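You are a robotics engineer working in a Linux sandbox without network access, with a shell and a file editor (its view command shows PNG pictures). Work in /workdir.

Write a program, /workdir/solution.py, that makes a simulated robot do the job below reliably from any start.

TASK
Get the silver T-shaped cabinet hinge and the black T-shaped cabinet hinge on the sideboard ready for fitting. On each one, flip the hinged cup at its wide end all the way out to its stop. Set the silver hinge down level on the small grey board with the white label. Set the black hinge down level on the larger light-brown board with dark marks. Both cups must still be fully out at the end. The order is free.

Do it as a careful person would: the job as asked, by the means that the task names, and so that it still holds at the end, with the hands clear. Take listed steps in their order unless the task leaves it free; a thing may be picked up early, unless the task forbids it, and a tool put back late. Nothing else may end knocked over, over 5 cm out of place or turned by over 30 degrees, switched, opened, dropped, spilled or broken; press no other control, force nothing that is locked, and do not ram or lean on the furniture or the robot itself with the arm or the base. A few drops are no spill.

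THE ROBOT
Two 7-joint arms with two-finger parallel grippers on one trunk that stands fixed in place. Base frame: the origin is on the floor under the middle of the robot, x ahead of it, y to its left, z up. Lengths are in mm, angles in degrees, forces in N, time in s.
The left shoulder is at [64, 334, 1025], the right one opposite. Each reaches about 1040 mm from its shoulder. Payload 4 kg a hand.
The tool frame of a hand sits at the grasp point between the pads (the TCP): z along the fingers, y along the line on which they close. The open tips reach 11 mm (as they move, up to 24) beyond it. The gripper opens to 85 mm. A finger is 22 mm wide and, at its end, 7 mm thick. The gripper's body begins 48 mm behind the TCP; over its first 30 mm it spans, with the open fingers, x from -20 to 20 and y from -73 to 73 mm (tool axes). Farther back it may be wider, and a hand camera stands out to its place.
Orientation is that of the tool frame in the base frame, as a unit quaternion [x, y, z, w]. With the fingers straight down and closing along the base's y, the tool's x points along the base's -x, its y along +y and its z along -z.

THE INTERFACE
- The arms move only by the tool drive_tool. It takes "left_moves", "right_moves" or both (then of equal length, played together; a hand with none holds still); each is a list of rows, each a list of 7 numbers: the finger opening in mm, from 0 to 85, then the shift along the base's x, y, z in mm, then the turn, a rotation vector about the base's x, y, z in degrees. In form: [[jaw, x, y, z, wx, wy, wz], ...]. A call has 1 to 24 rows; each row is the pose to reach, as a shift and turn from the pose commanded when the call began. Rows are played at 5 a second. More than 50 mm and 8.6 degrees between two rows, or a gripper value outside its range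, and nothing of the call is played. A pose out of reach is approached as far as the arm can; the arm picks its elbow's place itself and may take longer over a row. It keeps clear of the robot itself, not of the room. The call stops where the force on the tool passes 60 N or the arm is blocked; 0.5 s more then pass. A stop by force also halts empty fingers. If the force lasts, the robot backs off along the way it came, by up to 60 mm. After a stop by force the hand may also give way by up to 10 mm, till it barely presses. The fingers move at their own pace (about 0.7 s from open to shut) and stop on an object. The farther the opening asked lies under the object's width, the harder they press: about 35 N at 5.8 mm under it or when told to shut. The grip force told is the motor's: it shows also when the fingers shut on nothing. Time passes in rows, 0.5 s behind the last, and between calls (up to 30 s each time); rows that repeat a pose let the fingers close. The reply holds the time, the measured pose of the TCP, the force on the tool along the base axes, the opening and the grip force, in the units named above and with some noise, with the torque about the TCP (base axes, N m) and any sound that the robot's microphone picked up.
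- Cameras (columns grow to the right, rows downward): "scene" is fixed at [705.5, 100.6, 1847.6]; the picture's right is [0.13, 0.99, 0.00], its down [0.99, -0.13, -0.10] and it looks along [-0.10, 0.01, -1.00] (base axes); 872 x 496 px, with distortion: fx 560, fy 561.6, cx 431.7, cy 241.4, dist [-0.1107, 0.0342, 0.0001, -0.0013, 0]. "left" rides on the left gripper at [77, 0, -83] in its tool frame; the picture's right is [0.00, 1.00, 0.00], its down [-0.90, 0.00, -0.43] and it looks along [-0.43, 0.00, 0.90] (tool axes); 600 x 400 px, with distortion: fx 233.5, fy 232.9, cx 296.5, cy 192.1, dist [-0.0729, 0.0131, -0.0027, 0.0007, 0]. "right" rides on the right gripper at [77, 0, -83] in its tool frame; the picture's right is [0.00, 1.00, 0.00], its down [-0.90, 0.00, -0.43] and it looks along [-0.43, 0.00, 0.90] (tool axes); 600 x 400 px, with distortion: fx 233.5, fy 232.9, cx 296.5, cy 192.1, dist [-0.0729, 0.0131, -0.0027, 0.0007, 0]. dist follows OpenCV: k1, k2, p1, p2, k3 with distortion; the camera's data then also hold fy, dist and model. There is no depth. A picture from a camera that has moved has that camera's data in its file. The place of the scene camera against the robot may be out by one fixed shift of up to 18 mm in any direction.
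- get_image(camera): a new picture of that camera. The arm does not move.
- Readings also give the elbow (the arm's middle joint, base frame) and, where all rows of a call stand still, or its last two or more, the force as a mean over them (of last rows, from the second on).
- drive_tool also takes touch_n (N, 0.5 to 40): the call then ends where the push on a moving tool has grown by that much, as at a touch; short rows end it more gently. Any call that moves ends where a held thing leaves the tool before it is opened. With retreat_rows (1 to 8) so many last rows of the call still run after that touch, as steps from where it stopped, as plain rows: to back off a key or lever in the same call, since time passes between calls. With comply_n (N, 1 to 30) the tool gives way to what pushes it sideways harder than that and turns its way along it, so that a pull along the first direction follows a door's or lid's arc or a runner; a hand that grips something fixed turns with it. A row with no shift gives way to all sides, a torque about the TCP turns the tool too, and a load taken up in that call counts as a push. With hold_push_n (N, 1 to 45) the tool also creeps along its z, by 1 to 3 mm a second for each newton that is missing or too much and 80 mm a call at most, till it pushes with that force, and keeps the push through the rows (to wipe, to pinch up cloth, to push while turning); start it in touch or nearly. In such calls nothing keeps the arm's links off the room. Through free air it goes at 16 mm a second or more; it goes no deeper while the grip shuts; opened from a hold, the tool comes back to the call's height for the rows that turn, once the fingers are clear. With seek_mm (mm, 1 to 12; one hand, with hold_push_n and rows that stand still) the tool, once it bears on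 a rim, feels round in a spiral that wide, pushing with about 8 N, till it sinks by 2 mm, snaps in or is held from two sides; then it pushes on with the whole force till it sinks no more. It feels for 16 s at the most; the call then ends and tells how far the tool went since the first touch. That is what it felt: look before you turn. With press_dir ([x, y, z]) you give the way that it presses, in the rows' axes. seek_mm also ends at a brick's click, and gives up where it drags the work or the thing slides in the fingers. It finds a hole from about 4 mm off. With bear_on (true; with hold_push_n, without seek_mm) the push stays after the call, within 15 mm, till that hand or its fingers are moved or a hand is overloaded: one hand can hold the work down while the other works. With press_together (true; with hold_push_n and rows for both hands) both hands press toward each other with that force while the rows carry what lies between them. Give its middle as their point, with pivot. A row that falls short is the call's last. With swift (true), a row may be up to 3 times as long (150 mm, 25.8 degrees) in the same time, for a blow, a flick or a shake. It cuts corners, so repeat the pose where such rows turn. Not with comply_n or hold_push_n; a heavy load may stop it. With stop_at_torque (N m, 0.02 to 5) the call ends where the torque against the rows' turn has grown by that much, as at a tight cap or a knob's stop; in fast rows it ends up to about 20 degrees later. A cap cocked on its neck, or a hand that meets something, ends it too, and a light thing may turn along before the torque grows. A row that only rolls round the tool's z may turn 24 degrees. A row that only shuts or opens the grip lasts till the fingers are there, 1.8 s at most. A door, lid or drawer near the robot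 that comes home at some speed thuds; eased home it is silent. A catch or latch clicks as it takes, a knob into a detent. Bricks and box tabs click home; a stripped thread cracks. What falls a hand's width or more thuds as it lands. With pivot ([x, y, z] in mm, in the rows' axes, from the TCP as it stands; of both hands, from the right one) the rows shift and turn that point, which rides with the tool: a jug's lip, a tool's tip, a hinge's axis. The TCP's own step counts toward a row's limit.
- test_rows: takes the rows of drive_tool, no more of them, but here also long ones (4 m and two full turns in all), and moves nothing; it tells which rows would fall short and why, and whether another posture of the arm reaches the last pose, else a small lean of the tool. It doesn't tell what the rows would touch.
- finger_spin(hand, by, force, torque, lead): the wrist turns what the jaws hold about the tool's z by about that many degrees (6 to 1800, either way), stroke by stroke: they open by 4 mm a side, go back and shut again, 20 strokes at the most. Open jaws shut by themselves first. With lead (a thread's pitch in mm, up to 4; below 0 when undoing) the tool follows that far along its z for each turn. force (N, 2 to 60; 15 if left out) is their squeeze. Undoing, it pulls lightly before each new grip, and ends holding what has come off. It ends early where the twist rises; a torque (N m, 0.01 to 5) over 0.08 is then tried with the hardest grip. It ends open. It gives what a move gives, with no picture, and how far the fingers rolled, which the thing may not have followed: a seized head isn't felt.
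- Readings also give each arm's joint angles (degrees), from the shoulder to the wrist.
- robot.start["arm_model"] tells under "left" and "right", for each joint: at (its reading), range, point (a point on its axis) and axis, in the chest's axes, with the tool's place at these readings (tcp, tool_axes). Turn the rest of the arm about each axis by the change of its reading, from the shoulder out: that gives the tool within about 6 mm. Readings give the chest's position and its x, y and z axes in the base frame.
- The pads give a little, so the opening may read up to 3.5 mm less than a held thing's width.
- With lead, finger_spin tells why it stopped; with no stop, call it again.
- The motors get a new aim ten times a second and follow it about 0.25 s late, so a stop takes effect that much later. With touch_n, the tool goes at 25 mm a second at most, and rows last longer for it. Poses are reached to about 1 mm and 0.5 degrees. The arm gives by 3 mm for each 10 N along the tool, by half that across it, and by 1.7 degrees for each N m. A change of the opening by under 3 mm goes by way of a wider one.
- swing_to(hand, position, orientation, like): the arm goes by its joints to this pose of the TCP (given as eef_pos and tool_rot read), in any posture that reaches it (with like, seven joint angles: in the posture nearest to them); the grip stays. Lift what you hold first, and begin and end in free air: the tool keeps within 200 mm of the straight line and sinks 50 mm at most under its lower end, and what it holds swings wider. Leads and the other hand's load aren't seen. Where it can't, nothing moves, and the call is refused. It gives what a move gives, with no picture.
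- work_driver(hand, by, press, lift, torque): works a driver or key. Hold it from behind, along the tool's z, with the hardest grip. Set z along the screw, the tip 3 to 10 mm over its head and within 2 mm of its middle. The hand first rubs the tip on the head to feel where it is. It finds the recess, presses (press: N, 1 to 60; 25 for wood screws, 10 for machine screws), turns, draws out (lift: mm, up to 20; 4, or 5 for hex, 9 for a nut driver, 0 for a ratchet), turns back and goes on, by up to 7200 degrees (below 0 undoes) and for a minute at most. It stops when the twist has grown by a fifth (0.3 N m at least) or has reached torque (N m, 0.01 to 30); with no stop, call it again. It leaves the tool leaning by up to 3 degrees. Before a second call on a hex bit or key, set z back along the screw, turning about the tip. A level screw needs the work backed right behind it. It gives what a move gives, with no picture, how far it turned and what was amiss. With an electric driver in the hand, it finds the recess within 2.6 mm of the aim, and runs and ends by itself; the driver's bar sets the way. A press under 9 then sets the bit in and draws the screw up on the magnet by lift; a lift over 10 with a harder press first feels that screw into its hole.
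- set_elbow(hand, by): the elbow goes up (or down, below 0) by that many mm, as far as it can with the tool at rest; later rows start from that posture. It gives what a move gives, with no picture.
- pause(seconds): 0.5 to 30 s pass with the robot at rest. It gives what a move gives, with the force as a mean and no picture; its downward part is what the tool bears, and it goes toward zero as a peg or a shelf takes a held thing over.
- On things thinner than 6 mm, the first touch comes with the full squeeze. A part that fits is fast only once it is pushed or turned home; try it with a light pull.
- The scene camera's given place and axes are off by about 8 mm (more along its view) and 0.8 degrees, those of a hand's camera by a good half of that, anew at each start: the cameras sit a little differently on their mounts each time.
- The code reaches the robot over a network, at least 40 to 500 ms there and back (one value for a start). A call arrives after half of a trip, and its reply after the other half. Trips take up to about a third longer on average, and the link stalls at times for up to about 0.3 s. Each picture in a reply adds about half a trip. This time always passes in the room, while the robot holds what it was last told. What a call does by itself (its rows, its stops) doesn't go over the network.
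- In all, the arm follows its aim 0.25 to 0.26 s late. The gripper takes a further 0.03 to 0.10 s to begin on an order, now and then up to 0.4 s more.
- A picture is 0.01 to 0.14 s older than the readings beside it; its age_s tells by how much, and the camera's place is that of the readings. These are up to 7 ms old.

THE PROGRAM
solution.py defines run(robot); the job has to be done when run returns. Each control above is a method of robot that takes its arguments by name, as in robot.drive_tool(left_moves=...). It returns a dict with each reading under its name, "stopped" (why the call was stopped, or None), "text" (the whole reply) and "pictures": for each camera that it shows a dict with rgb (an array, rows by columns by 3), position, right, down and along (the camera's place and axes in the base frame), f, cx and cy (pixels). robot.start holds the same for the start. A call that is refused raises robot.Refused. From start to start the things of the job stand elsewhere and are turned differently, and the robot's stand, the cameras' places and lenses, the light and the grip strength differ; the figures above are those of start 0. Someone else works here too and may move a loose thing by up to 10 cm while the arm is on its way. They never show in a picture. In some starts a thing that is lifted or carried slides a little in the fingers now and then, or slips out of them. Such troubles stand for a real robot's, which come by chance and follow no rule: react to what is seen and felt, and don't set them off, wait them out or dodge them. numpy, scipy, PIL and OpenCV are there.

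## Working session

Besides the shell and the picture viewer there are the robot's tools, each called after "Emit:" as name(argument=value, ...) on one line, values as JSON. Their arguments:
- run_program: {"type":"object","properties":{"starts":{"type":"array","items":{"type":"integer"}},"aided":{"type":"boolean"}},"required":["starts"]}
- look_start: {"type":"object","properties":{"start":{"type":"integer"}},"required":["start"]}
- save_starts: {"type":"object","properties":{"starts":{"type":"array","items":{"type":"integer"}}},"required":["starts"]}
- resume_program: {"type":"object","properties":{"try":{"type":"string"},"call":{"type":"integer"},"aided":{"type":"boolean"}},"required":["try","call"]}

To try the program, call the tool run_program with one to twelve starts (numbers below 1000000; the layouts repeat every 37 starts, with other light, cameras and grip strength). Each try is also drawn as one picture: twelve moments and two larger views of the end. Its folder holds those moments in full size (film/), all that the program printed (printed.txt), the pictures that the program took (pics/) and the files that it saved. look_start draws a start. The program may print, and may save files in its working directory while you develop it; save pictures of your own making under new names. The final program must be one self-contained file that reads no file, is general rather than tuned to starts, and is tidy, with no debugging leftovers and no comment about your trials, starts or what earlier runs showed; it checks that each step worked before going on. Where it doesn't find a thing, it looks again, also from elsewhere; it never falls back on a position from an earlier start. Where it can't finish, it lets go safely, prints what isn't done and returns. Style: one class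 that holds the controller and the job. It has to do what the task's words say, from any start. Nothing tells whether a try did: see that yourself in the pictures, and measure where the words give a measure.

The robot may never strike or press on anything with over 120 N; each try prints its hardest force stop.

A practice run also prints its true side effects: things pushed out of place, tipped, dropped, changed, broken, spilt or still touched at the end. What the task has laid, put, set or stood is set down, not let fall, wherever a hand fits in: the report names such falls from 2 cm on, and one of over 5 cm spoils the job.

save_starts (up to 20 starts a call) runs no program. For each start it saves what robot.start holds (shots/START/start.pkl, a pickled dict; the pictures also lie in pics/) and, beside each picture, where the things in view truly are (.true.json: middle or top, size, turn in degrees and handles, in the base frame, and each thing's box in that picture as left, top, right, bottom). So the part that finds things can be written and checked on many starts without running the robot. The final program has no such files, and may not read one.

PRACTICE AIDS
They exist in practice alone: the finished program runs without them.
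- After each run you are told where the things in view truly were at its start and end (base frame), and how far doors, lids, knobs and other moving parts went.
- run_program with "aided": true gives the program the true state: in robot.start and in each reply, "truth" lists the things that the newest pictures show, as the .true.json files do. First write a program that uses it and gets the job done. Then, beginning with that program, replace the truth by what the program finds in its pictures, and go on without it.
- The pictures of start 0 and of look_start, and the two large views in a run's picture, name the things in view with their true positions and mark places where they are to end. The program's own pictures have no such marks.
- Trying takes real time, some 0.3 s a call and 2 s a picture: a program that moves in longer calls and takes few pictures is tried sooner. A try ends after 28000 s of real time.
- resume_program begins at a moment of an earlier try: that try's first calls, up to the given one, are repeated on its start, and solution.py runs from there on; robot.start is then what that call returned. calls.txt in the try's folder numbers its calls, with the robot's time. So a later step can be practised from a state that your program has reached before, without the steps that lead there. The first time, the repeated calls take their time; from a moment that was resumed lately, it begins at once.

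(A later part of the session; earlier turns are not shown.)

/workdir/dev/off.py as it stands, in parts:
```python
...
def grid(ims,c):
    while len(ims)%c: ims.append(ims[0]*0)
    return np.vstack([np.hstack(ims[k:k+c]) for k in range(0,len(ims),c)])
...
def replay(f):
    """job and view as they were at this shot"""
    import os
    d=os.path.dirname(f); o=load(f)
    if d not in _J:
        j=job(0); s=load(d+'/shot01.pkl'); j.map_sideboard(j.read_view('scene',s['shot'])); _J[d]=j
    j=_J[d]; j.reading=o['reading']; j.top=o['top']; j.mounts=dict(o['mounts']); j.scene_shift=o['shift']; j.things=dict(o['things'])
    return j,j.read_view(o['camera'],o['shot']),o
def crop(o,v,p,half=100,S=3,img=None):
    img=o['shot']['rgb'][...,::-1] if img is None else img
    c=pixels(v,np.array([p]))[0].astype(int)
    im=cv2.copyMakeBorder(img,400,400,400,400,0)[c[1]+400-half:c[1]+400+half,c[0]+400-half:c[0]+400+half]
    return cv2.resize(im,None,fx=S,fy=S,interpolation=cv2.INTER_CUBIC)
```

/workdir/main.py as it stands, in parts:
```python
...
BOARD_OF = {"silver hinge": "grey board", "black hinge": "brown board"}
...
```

Emit:
run_program(starts=[13,14,15,16,17,18], aided=true)

```text
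start 13: the program ran to its end; ended at 721 s after 280 calls; force stops 0; side effects: none; picture: runs/011_start13/film.png
truly, at the start (base frame, mm): cup hinge cup middle [490.0, 68.0, 927.0], turned to -0.0 degrees (shut 0.0, open 100.0); cup hinge middle [532.0, 35.0, 927.0], turned -38.0 degrees; board coupon middle [644.0, 132.0, 929.0], turned 76.0 degrees; cup hinge cup middle [686.0, -71.0, 927.0], turned to -0.0 degrees (shut 0.0, open 100.0); cup hinge middle [681.0, -124.0, 927.0], turned -95.0 degrees; rough beech front middle [845.0, -73.0, 930.0], turned 115.0 degrees; left case latch middle [537.0, -497.0, 934.0], turned to 100.0 degrees (shut 0.0, open 100.0)
truly, at the end (base frame, mm): cup hinge cup middle [529.0, 94.0, 951.0], turned to 98.0 degrees (shut 0.0, open 100.0); cup hinge middle [571.0, 66.0, 937.0], turned -52.0 degrees; board coupon middle [644.0, 132.0, 929.0], turned 76.0 degrees; cup hinge cup middle [877.0, -87.0, 964.0], turned to 99.7 degrees (shut 0.0, open 100.0); cup hinge middle [832.0, -66.0, 947.0], turned 155.0 degrees; rough beech front middle [845.0, -73.0, 930.0], turned 115.0 degrees
truly, parts that move: cup hinge cup turns from 0 (shut) to 100 (open) degrees: -0 at the start, -0 to -0 on the way, -0 at the end; cup hinge cup turns from 0 (shut) to 100 (open) degrees: -0 at the start, -0 to -0 on the way, -0 at the end; left case latch turns from 0 (shut) to 100 (open) degrees: 100 at the start, 100 to 100 on the way, 100 at the end; cup hinge cup turns from 0 (shut) to 100 (open) degrees: 0 at the start, 0 to 0 on the way, 0 at the end; cup hinge cup turns from 0 (shut) to 100 (open) degrees: 35.8 at the start, 35.8 to 35.8 on the way, 35.8 at the end; cup hinge cup turns from 0 (shut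) to 100 (open) degrees: 35.8 at the start, 35.8 to 35.8 on the way, 35.8 at the end; cup hinge cup turns from 0 (shut) to 100 (open) degrees: 35.9 at the start, 35.9 to 35.9 on the way, 35.9 at the end; cup hinge cup turns from 0 (shut) to 100 (open) degrees: 73.1 at the start, 73.1 to 73.1 on the way, 73.1 at the end
Trouble: the silver hinge cannot be made out
Trouble: the silver hinge cannot be made out
Trouble: the silver hinge cannot be made out
Trouble: the silver hinge cannot be made out
Trouble: the silver hinge cannot be made out
Trouble: the silver hinge cannot be made out
Not done: the silver hinge is not seen on the grey board with its cup out.

start 14: the program ran to its end; ended at 758 s after 367 calls; force stops 0; side effects: none; picture: runs/011_start14/film.png
truly, at the start (base frame, mm): cup hinge cup middle [481.0, 123.0, 927.0], turned to -0.0 degrees (shut 0.0, open 100.0); cup hinge middle [529.0, 102.0, 927.0], turned -24.0 degrees; board coupon middle [528.0, -110.0, 929.0], turned 146.0 degrees; cup hinge cup middle [740.0, -181.0, 927.0], turned to -0.0 degrees (shut 0.0, open 100.0); cup hinge middle [699.0, -214.0, 927.0], turned -143.0 degrees; rough beech front middle [793.0, 145.0, 930.0], turned -74.0 degrees; left case latch middle [587.0, -497.0, 934.0], turned to 100.0 degrees (shut 0.0, open 100.0)
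truly, at the end (base frame, mm): cup hinge cup middle [498.0, -89.0, 962.0], turned to 98.9 degrees (shut 0.0, open 100.0); cup hinge middle [539.0, -117.0, 945.0], turned -34.0 degrees; board coupon middle [528.0, -110.0, 929.0], turned 146.0 degrees; cup hinge cup middle [825.0, 120.0, 971.0], turned to 99.7 degrees (shut 0.0, open 100.0); cup hinge middle [783.0, 147.0, 957.0], turned 167.0 degrees; rough beech front middle [793.0, 145.0, 930.0], turned -74.0 degrees
truly, parts that move: cup hinge cup turns from 0 (shut) to 100 (open) degrees: -0 at the start, -0 to -0 on the way, -0 at the end; cup hinge cup turns from 0 (shut) to 100 (open) degrees: -0 at the start, -0 to -0 on the way, -0 at the end; left case latch turns from 0 (shut) to 100 (open) degrees: 100 at the start, 100 to 100 on the way, 100 at the end; cup hinge cup turns from 0 (shut) to 100 (open) degrees: 0.1 at the start, 0.1 to 0.1 on the way, 0.1 at the end; cup hinge cup turns from 0 (shut) to 100 (open) degrees: 36.9 at the start, 36.9 to 37 on the way, 37 at the end; cup hinge cup turns from 0 (shut) to 100 (open) degrees: 75 at the start, 75 to 75 on the way, 75 at the end; cup hinge cup turns from 0 (shut) to 100 (open) degrees: 75 at the start, 75 to 75 on the way, 75 at the end; cup hinge cup turns from 0 (shut) to 100 (open) degrees: 75.1 at the start, 75.1 to 75.1 on the way, 75.1 at the end

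start 15: the program ran to its end; ended at 594 s after 248 calls; force stops 0; side effects: none; picture: runs/011_start15/film.png
truly, at the start (base frame, mm): cup hinge cup middle [484.0, 207.0, 927.0], turned to -0.0 degrees (shut 0.0, open 100.0); cup hinge middle [475.0, 155.0, 927.0], turned -100.0 degrees; board coupon middle [588.0, 218.0, 929.0], turned 137.0 degrees; cup hinge cup middle [485.0, -170.0, 927.0], turned to -0.0 degrees (shut 0.0, open 100.0); cup hinge middle [535.0, -187.0, 927.0], turned -18.0 degrees; rough beech front middle [659.0, 30.0, 930.0], turned -166.0 degrees; left case latch middle [587.0, -497.0, 934.0], turned to 100.0 degrees (shut 0.0, open 100.0)
truly, at the end (base frame, mm): cup hinge cup middle [561.0, 244.0, 962.0], turned to 98.3 degrees (shut 0.0, open 100.0); cup hinge middle [598.0, 210.0, 945.0], turned -43.0 degrees; board coupon middle [588.0, 218.0, 929.0], turned 137.0 degrees; cup hinge cup middle [619.0, 17.0, 971.0], turned to 98.9 degrees (shut 0.0, open 100.0); cup hinge middle [668.0, 26.0, 957.0], turned -9.0 degrees; rough beech front middle [659.0, 30.0, 930.0], turned -166.0 degrees
truly, parts that move: cup hinge cup turns from 0 (shut) to 100 (open) degrees: -0 at the start, -0 to -0 on the way, 0 at the end; cup hinge cup turns from 0 (shut) to 100 (open) degrees: -0 at the start, -0 to -0 on the way, 0 at the end; left case latch turns from 0 (shut) to 100 (open) degrees: 100 at the start, 100 to 100 on the way, 100 at the end; cup hinge cup turns from 0 (shut) to 100 (open) degrees: 0.1 at the start, 0.1 to 0.1 on the way, 0.1 at the end; cup hinge cup turns from 0 (shut) to 100 (open) degrees: 36.4 at the start, 36.4 to 36.4 on the way, 36.4 at the end; cup hinge cup turns from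 0 (shut) to 100 (open) degrees: 72.7 at the start, 72.7 to 72.7 on the way, 72.7 at the end; cup hinge cup turns from 0 (shut) to 100 (open) degrees: 72.8 at the start, 72.8 to 72.8 on the way, 72.8 at the end; cup hinge cup turns from 0 (shut) to 100 (open) degrees: 72.8 at the start, 72.8 to 72.8 on the way, 72.8 at the end

start 16: the program ran to its end; ended at 1024 s after 444 calls; force stops 0; side effects: none; picture: runs/011_start16/film.png
truly, at the start (base frame, mm): cup hinge cup middle [573.0, 8.0, 927.0], turned to -0.0 degrees (shut 0.0, open 100.0); cup hinge middle [523.0, -8.0, 927.0], turned -162.0 degrees; board coupon middle [566.0, -258.0, 929.0], turned -133.0 degrees; cup hinge cup middle [674.0, -328.0, 927.0], turned to -0.0 degrees (shut 0.0, open 100.0); cup hinge middle [676.0, -381.0, 927.0], turned -88.0 degrees; rough beech front middle [822.0, -334.0, 930.0], turned -142.0 degrees; left case latch middle [587.0, -547.0, 934.0], turned to 100.0 degrees (shut 0.0, open 100.0)
truly, at the end (base frame, mm): cup hinge cup middle [538.0, -153.0, 951.0], turned to 100.0 degrees (shut 0.0, open 100.0); cup hinge middle [523.0, -200.0, 937.0], turned -127.0 degrees; board coupon middle [566.0, -258.0, 929.0], turned -133.0 degrees; cup hinge cup middle [857.0, -325.0, 964.0], turned to 99.5 degrees (shut 0.0, open 100.0); cup hinge middle [810.0, -340.0, 947.0], turned -162.0 degrees; rough beech front middle [822.0, -334.0, 930.0], turned -142.0 degrees
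truly, parts that move: cup hinge cup turns from 0 (shut) to 100 (open) degrees: -0 at the start, -0 to 71.4 on the way, 71.4 at the end; cup hinge cup turns from 0 (shut) to 100 (open) degrees: -0 at the start, -0 to -0 on the way, 0 at the end; left case latch turns from 0 (shut) to 100 (open) degrees: 100 at the start, 100 to 100 on the way, 100 at the end; tool case lid turns from 180 (shut) to 0 (open) degrees: -0 at the start, -0 to -0 on the way, -0 at the end; right case latch turns from 0 (shut) to 100 (open) degrees: 100 at the start, 100 to 100 on the way, 100 at the end; cup hinge cup turns from 0 (shut) to 100 (open) degrees: 0 at the start, 0 to 0 on the way, 0 at the end; cup hinge cup turns from 0 (shut) to 100 (open) degrees: 36.1 at the start, 36.1 to 36.1 on the way, 36.1 at the end; cup hinge cup turns from 0 (shut) to 100 (open) degrees: 36.1 at the start, 36.1 to 36.1 on the way, 36.1 at the end
Trouble: the silver hinge cannot be made out
Not done: the silver hinge is not seen on the grey board with its cup out.

start 17: the program ran to its end; ended at 412 s after 208 calls; force stops 0; side effects: none; picture: runs/011_start17/film.png
truly, at the start (base frame, mm): cup hinge cup middle [623.0, 111.0, 927.0], turned to -0.0 degrees (shut 0.0, open 100.0); cup hinge middle [652.0, 68.0, 927.0], turned -56.0 degrees; board coupon middle [607.0, -186.0, 929.0], turned 87.0 degrees; cup hinge cup middle [654.0, -259.0, 927.0], turned to -0.0 degrees (shut 0.0, open 100.0); cup hinge middle [644.0, -311.0, 927.0], turned -101.0 degrees; rough beech front middle [779.0, -107.0, 930.0], turned -118.0 degrees
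truly, at the end (base frame, mm): cup hinge cup middle [608.0, -148.0, 962.0], turned to 99.6 degrees (shut 0.0, open 100.0); cup hinge middle [605.0, -198.0, 945.0], turned -94.0 degrees; board coupon middle [607.0, -187.0, 929.0], turned 87.0 degrees; cup hinge cup middle [806.0, -83.0, 964.0], turned to 99.0 degrees (shut 0.0, open 100.0); cup hinge middle [770.0, -117.0, 947.0], turned -138.0 degrees; rough beech front middle [779.0, -107.0, 930.0], turned -118.0 degrees
truly, parts that move: cup hinge cup turns from 0 (shut) to 100 (open) degrees: -0 at the start, -0 to -0 on the way, -0 at the end; cup hinge cup turns from 0 (shut) to 100 (open) degrees: -0 at the start, -0 to -0 on the way, -0 at the end; left case latch turns from 0 (shut) to 100 (open) degrees: 100 at the start, 100 to 100 on the way, 100 at the end; right case latch turns from 0 (shut) to 100 (open) degrees: 100 at the start, 100 to 100 on the way, 100 at the end; cup hinge cup turns from 0 (shut) to 100 (open) degrees: -0 at the start, -0 to -0 on the way, -0 at the end; cup hinge cup turns from 0 (shut) to 100 (open) degrees: -0 at the start, -0 to -0 on the way, -0 at the end; cup hinge cup turns from 0 (shut) to 100 (open) degrees: 0 at the start, 0 to 0 on the way, 0 at the end; cup hinge cup turns from 0 (shut) to 100 (open) degrees: 0 at the start, 0 to 0 on the way, 0 at the end

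start 18: the program ran to its end; ended at 668 s after 299 calls; force stops 0; side effects: none; picture: runs/011_start18/film.png
truly, at the start (base frame, mm): cup hinge cup middle [537.0, 309.0, 927.0], turned to -0.0 degrees (shut 0.0, open 100.0); cup hinge middle [560.0, 261.0, 927.0], turned -64.0 degrees; board coupon middle [905.0, 93.0, 929.0], turned 179.0 degrees; cup hinge cup middle [731.0, -25.0, 927.0], turned to -0.0 degrees (shut 0.0, open 100.0); cup hinge middle [767.0, -63.0, 927.0], turned -47.0 degrees; rough beech front middle [940.0, -118.0, 930.0], turned -136.0 degrees
truly, at the end (base frame, mm): cup hinge cup middle [952.0, 103.0, 962.0], turned to 100.0 degrees (shut 0.0, open 100.0); cup hinge middle [905.0, 87.0, 945.0], turned -161.0 degrees; board coupon middle [918.0, 90.0, 929.0], turned 179.0 degrees; cup hinge cup middle [977.0, -115.0, 964.0], turned to 99.5 degrees (shut 0.0, open 100.0); cup hinge middle [927.0, -119.0, 947.0], turned -176.0 degrees; rough beech front middle [940.0, -118.0, 930.0], turned -136.0 degrees
truly, parts that move: cup hinge cup turns from 0 (shut) to 100 (open) degrees: -0 at the start, -0 to -0 on the way, -0 at the end; cup hinge cup turns from 0 (shut) to 100 (open) degrees: -0 at the start, -0 to -0 on the way, 0 at the end; left case latch turns from 0 (shut) to 100 (open) degrees: 100 at the start, 100 to 100 on the way, 100 at the end; cup hinge cup turns from 0 (shut) to 100 (open) degrees: -0 at the start, -0 to -0 on the way, -0 at the end; cup hinge cup turns from 0 (shut) to 100 (open) degrees: 36.8 at the start, 36.8 to 36.9 on the way, 36.9 at the end; cup hinge cup turns from 0 (shut) to 100 (open) degrees: 36.9 at the start, 36.9 to 36.9 on the way, 36.9 at the end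; cup hinge cup turns from 0 (shut) to 100 (open) degrees: 75.1 at the start, 75.1 to 75.2 on the way, 75.2 at the end; cup hinge cup turns from 0 (shut) to 100 (open) degrees: 75.2 at the start, 75.2 to 75.2 on the way, 75.2 at the end
```

```bash
cd /workdir; for i in 13 14 15 16 17 18; do echo == $i; grep -A2 -e DROP -e 'left the tool' runs/011_start$i/log.txt | grep -v -e '^--' -e CARRY -e 'board:' | cut -c11-200; done
```

```text
== 13
9]     DROP at margin 1 [595.8  96.5 955.7 -64.3] 0.0
5]   shot10 silver hinge: None 0.12 v1.0 wide 0.60 v1.0  ???? true [563.   76.2 930.  -52.   88.    0.   98. ]
0]   shot11 silver hinge: None 0.16 v1.0 wide 0.60 v1.0  ???? true [563.   76.2 930.  -52.   88.    0.   98. ]
51]     DROP at margin 11 [ 783.8  -76.9  957.3 -194.5] 0.2
57]   shot23 black hinge: [ 767.9  -83.   940.5 -177.9  100. ] 0.61 v1.0 wide 0.96 v1.0  err [ 0.1 -0.6  0.5] 0.1 cup 0
== 14
4]     DROP at margin -23 [524.4 -33.5 954.7 -29.8] 0.1
0]   shot11 silver hinge: [536.  -39.  920.  -30.3  99.3] 0.45 v1.0 wide 0.97 v1.0  err [-0.   0.3  0. ] 0.7 cup 0
43]     DROP at margin 1 [728.4 122.2 956.6 147.3] 0.1
49]   shot20 black hinge: [684.8 101.1 920.  135.2  96.9] 0.00 v1.0 wide 0.77 v1.0  err [  1.2   1.6 -10. ] -3.8 cup -3 ???? true [686.8 101.5 930.  139.   87.    0.   99.5]
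61]     DROP at margin -21 [709.4 113.2 956.2 140. ] 0.0
67]   shot22 black hinge: [715.2 114.3 927.  133.5   6.4 -12.2  99.1] 0.63 v1.0 wide 0.64 v1.0  err [-1.  -3.5 -3. ] -0.5 cup -1 TILT 87.0
== 15
drive_tool t=119.7 stopped in row 9 (right hand): the held thing left the tool; the comma []
3]   shot9 silver hinge: [482.3 149.2 920.3 -98.9   0. ] 0.05 v1.0 wide 0.96 v1.0  err [0.6 0.2 0.3] 1.1 cup -0
3] FLIP silver hinge left -20 1 [26.1 12.7 -0.2 83.8  0.  83.5 72.5]
9]     DROP at margin -45 [516.  171.  954.6 -81.1] 0.0
5]   shot13 silver hinge: [506.  160.1 920.3 -58.4 100. ] 0.36 v1.0 wide 0.91 v1.0  err [-0.1 -0.   0.3] -0.4 cup 1
7]     DROP at margin 5 [558.8 197.9 954.9 -48. ] 0.1
03]   shot15 silver hinge: [561.8 194.4 938.3 -48.5 100. ] 0.94 v1.0   err [-0.2  0.7  0.3] 0.5 cup 2
58]     DROP at margin -16 [593.6 -74.7 957.6 -12.2] 0.0
64]   shot22 black hinge: [599.9 -82.8 920.3  -9.7  98.4] 0.54 v1.0 wide 0.98 v1.0  err [-0.3 -0.1  0.3] 0.3 cup -1
76]     DROP at margin 5 [619.1 -46.8 957.6  -8.8] 0.1
82]   shot24 black hinge: None 0.00 v1.0 wide 0.62 v1.0  ???? true [620.9 -83.3 930.  -21.   88.    0.   99. ]
87]   shot25 black hinge: None 0.00 v1.0 wide 0.67 v1.0  ???? true [620.9 -83.3 930.  -21.   88.    0.   99. ]
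== 16
9]     DROP at margin -9 [ 558.3 -194.   955.2 -140.4] 0.0
5]   shot10 silver hinge: None 0.39 v1.0 wide 0.46 v1.0  ???? true [ 530.8 -189.6  930.  -127.    87.     0.   100. ]
0]   shot11 silver hinge: None 0.26 v1.0 wide 0.64 v1.0  ???? true [ 530.8 -189.6  930.  -127.    87.     0.   100. ]
37]     DROP at margin -7 [ 771.8 -278.7  958.1 -159.1] 0.0
43]   shot21 black hinge: [ 755.9 -258.5  921.8 -147.4    0.     8.1   99.7] 0.50 v1.0 wide 0.97 v1.0  err [ 0.9  1.1 -0.2] 0.6 cup 0 TILT 9.0
== 17
6]     DROP at margin -13 [ 592.5 -123.6  955.9  -98.4] 0.1
2]   shot12 silver hinge: [ 597.9 -120.8  929.9 -112.6  -22.     5.8  100. ] 0.94 v1.0   err [ 4.4  1.5 -6.1] 1.4 cup 0 ???? true [ 598.3 -116.1  936.  -114.    24.     0.    99.6]
55]     DROP at margin -1 [ 711.4  -87.6  957.4 -140.5] 0.0
61]   shot21 black hinge: [ 676.9  -80.8  921.4 -145.5    0.    10.1  100. ] 0.27 v1.0 wide 0.98 v1.0  err [ 0.2  2.3 -0.6] 0.5 cup 0 TILT 11.0
73]     DROP at margin -10 [ 699.3  -88.5  956.4 -149.6] 0.0
79]   shot23 black hinge: [ 681.4  -74.4  921.3 -132.9    0.     9.   100. ] 0.36 v1.0 wide 0.97 v1.0  err [-0.4  1.7 -0.7] 0.1 cup 1 TILT 10.0
== 18
5]     DROP at margin 11 [866.9 113.2 952.9 -26. ] 0.4
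1]   shot9 silver hinge: [830.9  83.3 919.1 -67.2  67.8] 0.48 v1.0 wide 0.76 v1.0  err [ 9.2 -0.6 -9.9] -2.2 cup -32 ???? true [827.5  91.8 929.  -65.   29.    0.   99.8]
drive_tool t=212.1 stopped in row 7 (left hand): the held thing left the tool; the comman []
1]   shot13 black hinge: [759.2 -56.1 919.1 -48.7   0. ] 0.00 v1.0 wide 1.00 v1.0  err [ 0.5 -0.8 -0.9] 0.3 cup 0
 drive_tool t=244.0 stopped in row 12 (left hand): the held thing left the tool; the comma []
07]   shot15 black hinge: [712.2 -62.5 919.1 -61.2   0. ] 0.00 v1.0 wide 1.00 v1.0  err [-0.3 -0.4 -0.9] -0.2 cup 0
60]     DROP at margin 10 [ 875.3  -97.5  955.7 -148.4] 0.1
66]   shot21 black hinge: [ 881.2 -110.8  939.1 -165.5  100. ] 0.00 v1.0 wide 0.96 v1.0  err [ 0.4 -0.2 -0.9] 0.5 cup 0
21]     DROP at margin -20 [ 833.8   61.9  953.5 -141.6] 0.0
27]   shot30 silver hinge: None 0.49 v1.0 wide 0.71 v1.0  ???? true [ 824.5   59.8  921.  -131.     6.     0.   100. ]
32]   shot31 silver hinge: [ 823.2   60.1  924.  -130.     6.    -0.   100. ] 0.77 v1.0 wide 0.88 v1.0  err [ 0.7 -1.2  3. ] 1.0 cup 0 TILT 6.0
```

```bash
cd /workdir && for i in 17 18; do echo == $i; grep -e CARRY -e FLIP -e grasp -e 'set down' -e '????' -e TILT -e DROP -e '!!' runs/011_start$i/log.txt | sed 's/\] \[[-0-9. ]*\]$//; s/ \[ *[-0-9. ]*\]$//' | cut -c9-175; done; python3 - <<'EOF'
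from dev.off import *
ims=[]
for r,k,n in (('13',10,0),('14',20,1),('15',24,1),('16',10,0),('17',12,0),('18',9,0),('18',30,0),('14',22,1)):
    j,v,o=replay(f'runs/011_start{r}/shot{k:02d}.pkl'); t=o['truth'][list(BOARD_OF)[n]]
    im=crop(o,v,t[:3],80,2.2); cv2.putText(im,f'{r}:{k}',(5,20),0,.6,(0,0,255),2); ims.append(im)
cv2.imwrite('v.png',grid(ims,4))
EOF
```

```text
== 17
#23] CARRY silver hinge left to [ 557.6   45.7  920.  -112.5] tilt -15 fac 1 gap 42 cost 4 turn -57
#32]     grasp True 17.1 21.6 off [0.4 0.1 0.3] None
#35]     set down: off [-0.5 -0.5  0.4] [-0.5, 0.6, 0.6] 17.1 stopped in row 13
#40] FLIP silver hinge left -20 1
#63] CARRY silver hinge right to [ 606.1 -186.2  938.   -93.3] tilt 15 fac -1 gap 42 cost 4 turn 17
#73]     grasp True 17.2 22.0 off [ 0.5  0.9 -1. ] None
#76]     DROP at margin -13 [ 592.5 -123.6  955.9  -98.4] 0.1
#82]   shot12 silver hinge: [ 597.9 -120.8  929.9 -112.6  -22.     5.8  100. ] 0.94 v1.0   err [ 4.4  1.5 -6.1] 1.4 cup 0 ???? true
#82] CARRY silver hinge right to [ 606.1 -186.2  938.   -93.3] tilt 30 fac -1 gap 42 cost 8 turn 19
#88]   shot13 silver hinge: [ 598.3 -120.9  929.9 -113.2  -22.     5.8  100. ] 0.92 v1.0   err [ 4.3  2.  -6.1] 0.8 cup 0 ???? true
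#91]     grasp True 17.1 22.2 off [-0.8 -0.9  0.2] None
#96]     set down: off [-0.3 -0.2 -1.6] [-0.1, 0.9, 1.0] 16.7 stopped in row 14
#101] CARRY black hinge right to [ 557.6  -34.3  920.  -148.8] tilt -0 fac -1 gap 42 cost 0 turn -48
#110]     grasp True 17.3 22.1 off [ 0.4 -0.7 -0.6] None
#113]     set down: off [ 0.5  0.6 -0.6] [-0.4, -0.3, 0.8] 16.8 stopped in row 14
#118] FLIP black hinge left 10 -1
#142] CARRY black hinge right to [ 778.7 -108.4  940.  -137.8] tilt 30 fac -1 gap 42 cost 8 turn 8
#152]     grasp True 17.0 21.9 off [ 1.4 -0.2  0.3] None
#155]     DROP at margin -1 [ 711.4  -87.6  957.4 -140.5] 0.0
#161]   shot21 black hinge: [ 676.9  -80.8  921.4 -145.5    0.    10.1  100. ] 0.27 v1.0 wide 0.98 v1.0  err [ 0.2  2.3 -0.6] 0.5 cup 0 TILT 11.0
#161] CARRY black hinge right to [ 751.  -104.5  940.  -157.8] tilt 15 fac -1 gap 42 cost 4 turn -12
#167]   shot22 black hinge: [ 676.2  -80.   921.3 -145.6    0.     9.1   99.1] 0.94 v1.0   err [ 0.3  1.3 -0.7] 0.4 cup -1 TILT 11.0
#170]     grasp True 17.2 21.8 off [-0.1  0.2 -0.1] None
#173]     DROP at margin -10 [ 699.3  -88.5  956.4 -149.6] 0.0
#179]   shot23 black hinge: [ 681.4  -74.4  921.3 -132.9    0.     9.   100. ] 0.36 v1.0 wide 0.97 v1.0  err [-0.4  1.7 -0.7] 0.1 cup 1 TILT 10.0
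#179] CARRY black hinge right to [ 778.7 -108.4  940.  -137.8] tilt 30 fac -1 gap 42 cost 8 turn -5
#185]   shot24 black hinge: [ 680.1  -74.1  921.2 -133.1    0.     8.2   98.9] 0.97 v1.0   err [ 0.3  0.6 -0.8] -0.1 cup -0 TILT 10.0
#188]     grasp True 17.4 21.7 off [ 1.  -0.6  0.2] None
#193]     set down: off [ 0.6 -0.7 -0.1] [0.5, -0.5, 1.0] 17.4 stopped in row 14
== 18
#21] FLIP silver hinge left -20 1
#43] CARRY silver hinge left to [904.3  92.6 937.1 -21.3] tilt -52 fac 1 gap 75 cost 48 turn 41
#55]     DROP at margin 11 [866.9 113.2 952.9 -26. ] 0.4
#61]   shot9 silver hinge: [830.9  83.3 919.1 -67.2  67.8] 0.48 v1.0 wide 0.76 v1.0  err [ 9.2 -0.6 -9.9] -2.2 cup -32 ???? true
#61] CARRY silver hinge left to [610.9 242.4 919.1 -99.3] tilt -42 fac 1 gap 75 cost 52 turn -32
#67]   shot10 silver hinge: [826.7  85.4 919.1 -65.3  75.6] 0.66 v1.0 wide 0.73 v1.0  err [ 5.5 -3.4 -9.9] -0.3 cup -24 ???? true
#70]     grasp False 49.0 28.8 off [ 0.2 -0.1  3.4] None
#75]   shot11 silver hinge: [839.6  78.3 928.1 -57.1 -16.5  21.   89.1] 0.66 v1.0 wide 0.84 v1.0  err [ 6.6  3.7 -3.9] -0.1 cup -11 ???? true
#75] CARRY black hinge left to [ 610.9 -157.6  919.1 -102.1] tilt -52 fac 1 gap 42 cost 13 turn -55
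#84]     grasp True 17.2 30.7 off [ 0.5 -0.4 -0.6] None
5 drive_tool t=212.1 stopped in row 7 (left hand): the held thing left the tool; the comman
#91] CARRY black hinge left to [590.9 -77.6 919.1 -94.1] tilt -42 fac 1 gap 42 cost 10 turn -45
#100]     grasp True 17.2 30.4 off [1.3 1.2 1.7] None
01 drive_tool t=244.0 stopped in row 12 (left hand): the held thing left the tool; the comma
#107] CARRY black hinge left to [ 590.9    2.4  919.1 -117.5] tilt -30 fac 1 gap 42 cost 8 turn -56
#116]     grasp True 17.3 30.5 off [-0.2  0.7  0.3] None
#119]     set down: off [-0.6 -0.3  0.3] [0.5, 0.2, 0.1] 16.9 stopped in row 12
#124] FLIP black hinge left -30 1
#147] CARRY black hinge right to [ 937.9 -118.6  939.1 -156. ] tilt 52 fac -1 gap 42 cost 13 turn -41
#157]     grasp True 16.9 30.6 off [-0.2  1.3 -0.5] None
#160]     DROP at margin 10 [ 875.3  -97.5  955.7 -148.4] 0.1
#166] CARRY black hinge right to [ 937.9 -118.6  939.1 -176. ] tilt 52 fac -1 gap 42 cost 13 turn -11
#175]     grasp True 16.8 31.5 off [-1.  -0.9  1. ] None
#180]     set down: off [-0.   0.8  1.2] [-2.4, 0.0, 5.4] 16.8 None
#190]   shot25 silver hinge: [834.1  79.  926.7 -56.5 -19.5   3.7 100. ] 0.77 v1.0 wide 0.80 v1.0  err [ 3.1 -0.6 -5.3] 0.5 cup 0 TILT 27.0
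#194] CARRY silver hinge left to [904.3  92.6 937.1  -1.3] tilt -52 fac 1 gap 75 cost 54 turn 55
#200]   shot27 silver hinge: [833.9  81.3 926.8 -54.2 -18.6   6.5  94.2] 0.74 v1.0 wide 0.56 v1.0  err [ 1.1  0.5 -5.2] 2.8 cup -6 TILT 27.0
#203]     grasp False 1.5 24.6 off [-0.1 -0.9 -1.2] None
#208] CARRY silver hinge right to [ 904.3   92.6  937.1 -161.3] tilt 52 fac -1 gap 42 cost 13 turn -26
#218]     grasp True 17.0 30.9 off [-1.4 -1.   0.6] None
#221]     DROP at margin -20 [ 833.8   61.9  953.5 -141.6] 0.0
#227]   shot30 silver hinge: None 0.49 v1.0 wide 0.71 v1.0  ???? true
#232]   shot31 silver hinge: [ 823.2   60.1  924.  -130.     6.    -0.   100. ] 0.77 v1.0 wide 0.88 v1.0  err [ 0.7 -1.2  3. ] 1.0 cup 0 TILT 6.0
#232] CARRY silver hinge right to [ 904.3   92.6  937.1 -161.3] tilt 52 fac -1 gap 42 cost 13 turn -31
#237]   shot32 silver hinge: None 0.46 v1.0 wide 0.65 v1.0  ???? true
#242]   shot33 silver hinge: [ 822.9   59.8  924.  -129.7    6.    -0.   100. ] 0.85 v1.0 wide 0.88 v1.0  err [ 1.1 -1.2  3. ] 1.3 cup 0 TILT 6.0
#242] CARRY silver hinge right to [ 904.3   92.6  937.1 -161.3] tilt 52 fac -1 gap 42 cost 13 turn -32
#247]   shot34 silver hinge: None 0.51 v1.0 wide 0.64 v1.0  ???? true
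#252]   shot35 silver hinge: [ 827.7   56.7  923.8 -133.1    0.    29.9  100. ] 0.78 v1.0 wide 0.88 v1.0  err [0.3 4.4 2.8] -2.1 cup 0 TILT 6.0
#256]   shot36 silver hinge: [ 822.9   59.9  924.  -129.8    6.    -0.   100. ] 0.72 v1.0 wide 0.88 v1.0  err [ 1.  -1.3  3. ] 1.2 cup 0 TILT 6.0
#260] CARRY silver hinge right to [ 904.3   92.6  937.1 -161.3] tilt 52 fac -1 gap 42 cost 13 turn -32
#265]   shot38 silver hinge: None 0.53 v1.0 wide 0.59 v1.0  ???? true
#270]   shot39 silver hinge: [ 823.8   57.1  924.9 -131.1    4.9   12.2  100. ] 0.75 v1.0 wide 0.89 v1.0  err [2.5 1.2 3.9] -0.1 cup 0 TILT 6.0
#270] CARRY silver hinge right to [ 904.3   92.6  937.1 -161.3] tilt 52 fac -1 gap 42 cost 13 turn -30
#275]   shot40 silver hinge: [ 828.1   60.8  924.9 -131.8    4.9   12.2  100. ] 0.71 v1.0 wide 0.71 v1.0  err [-3.2  2.1  3.9] -0.8 cup 0 TILT 6.0
#278]     grasp True 17.2 30.8 off [-1.3 -1.5  1.4] None
#284]     set down: off [0.3 0.2 4.8] [-0.4, 0.9, 0.2] 16.9 stopped in row 14
```

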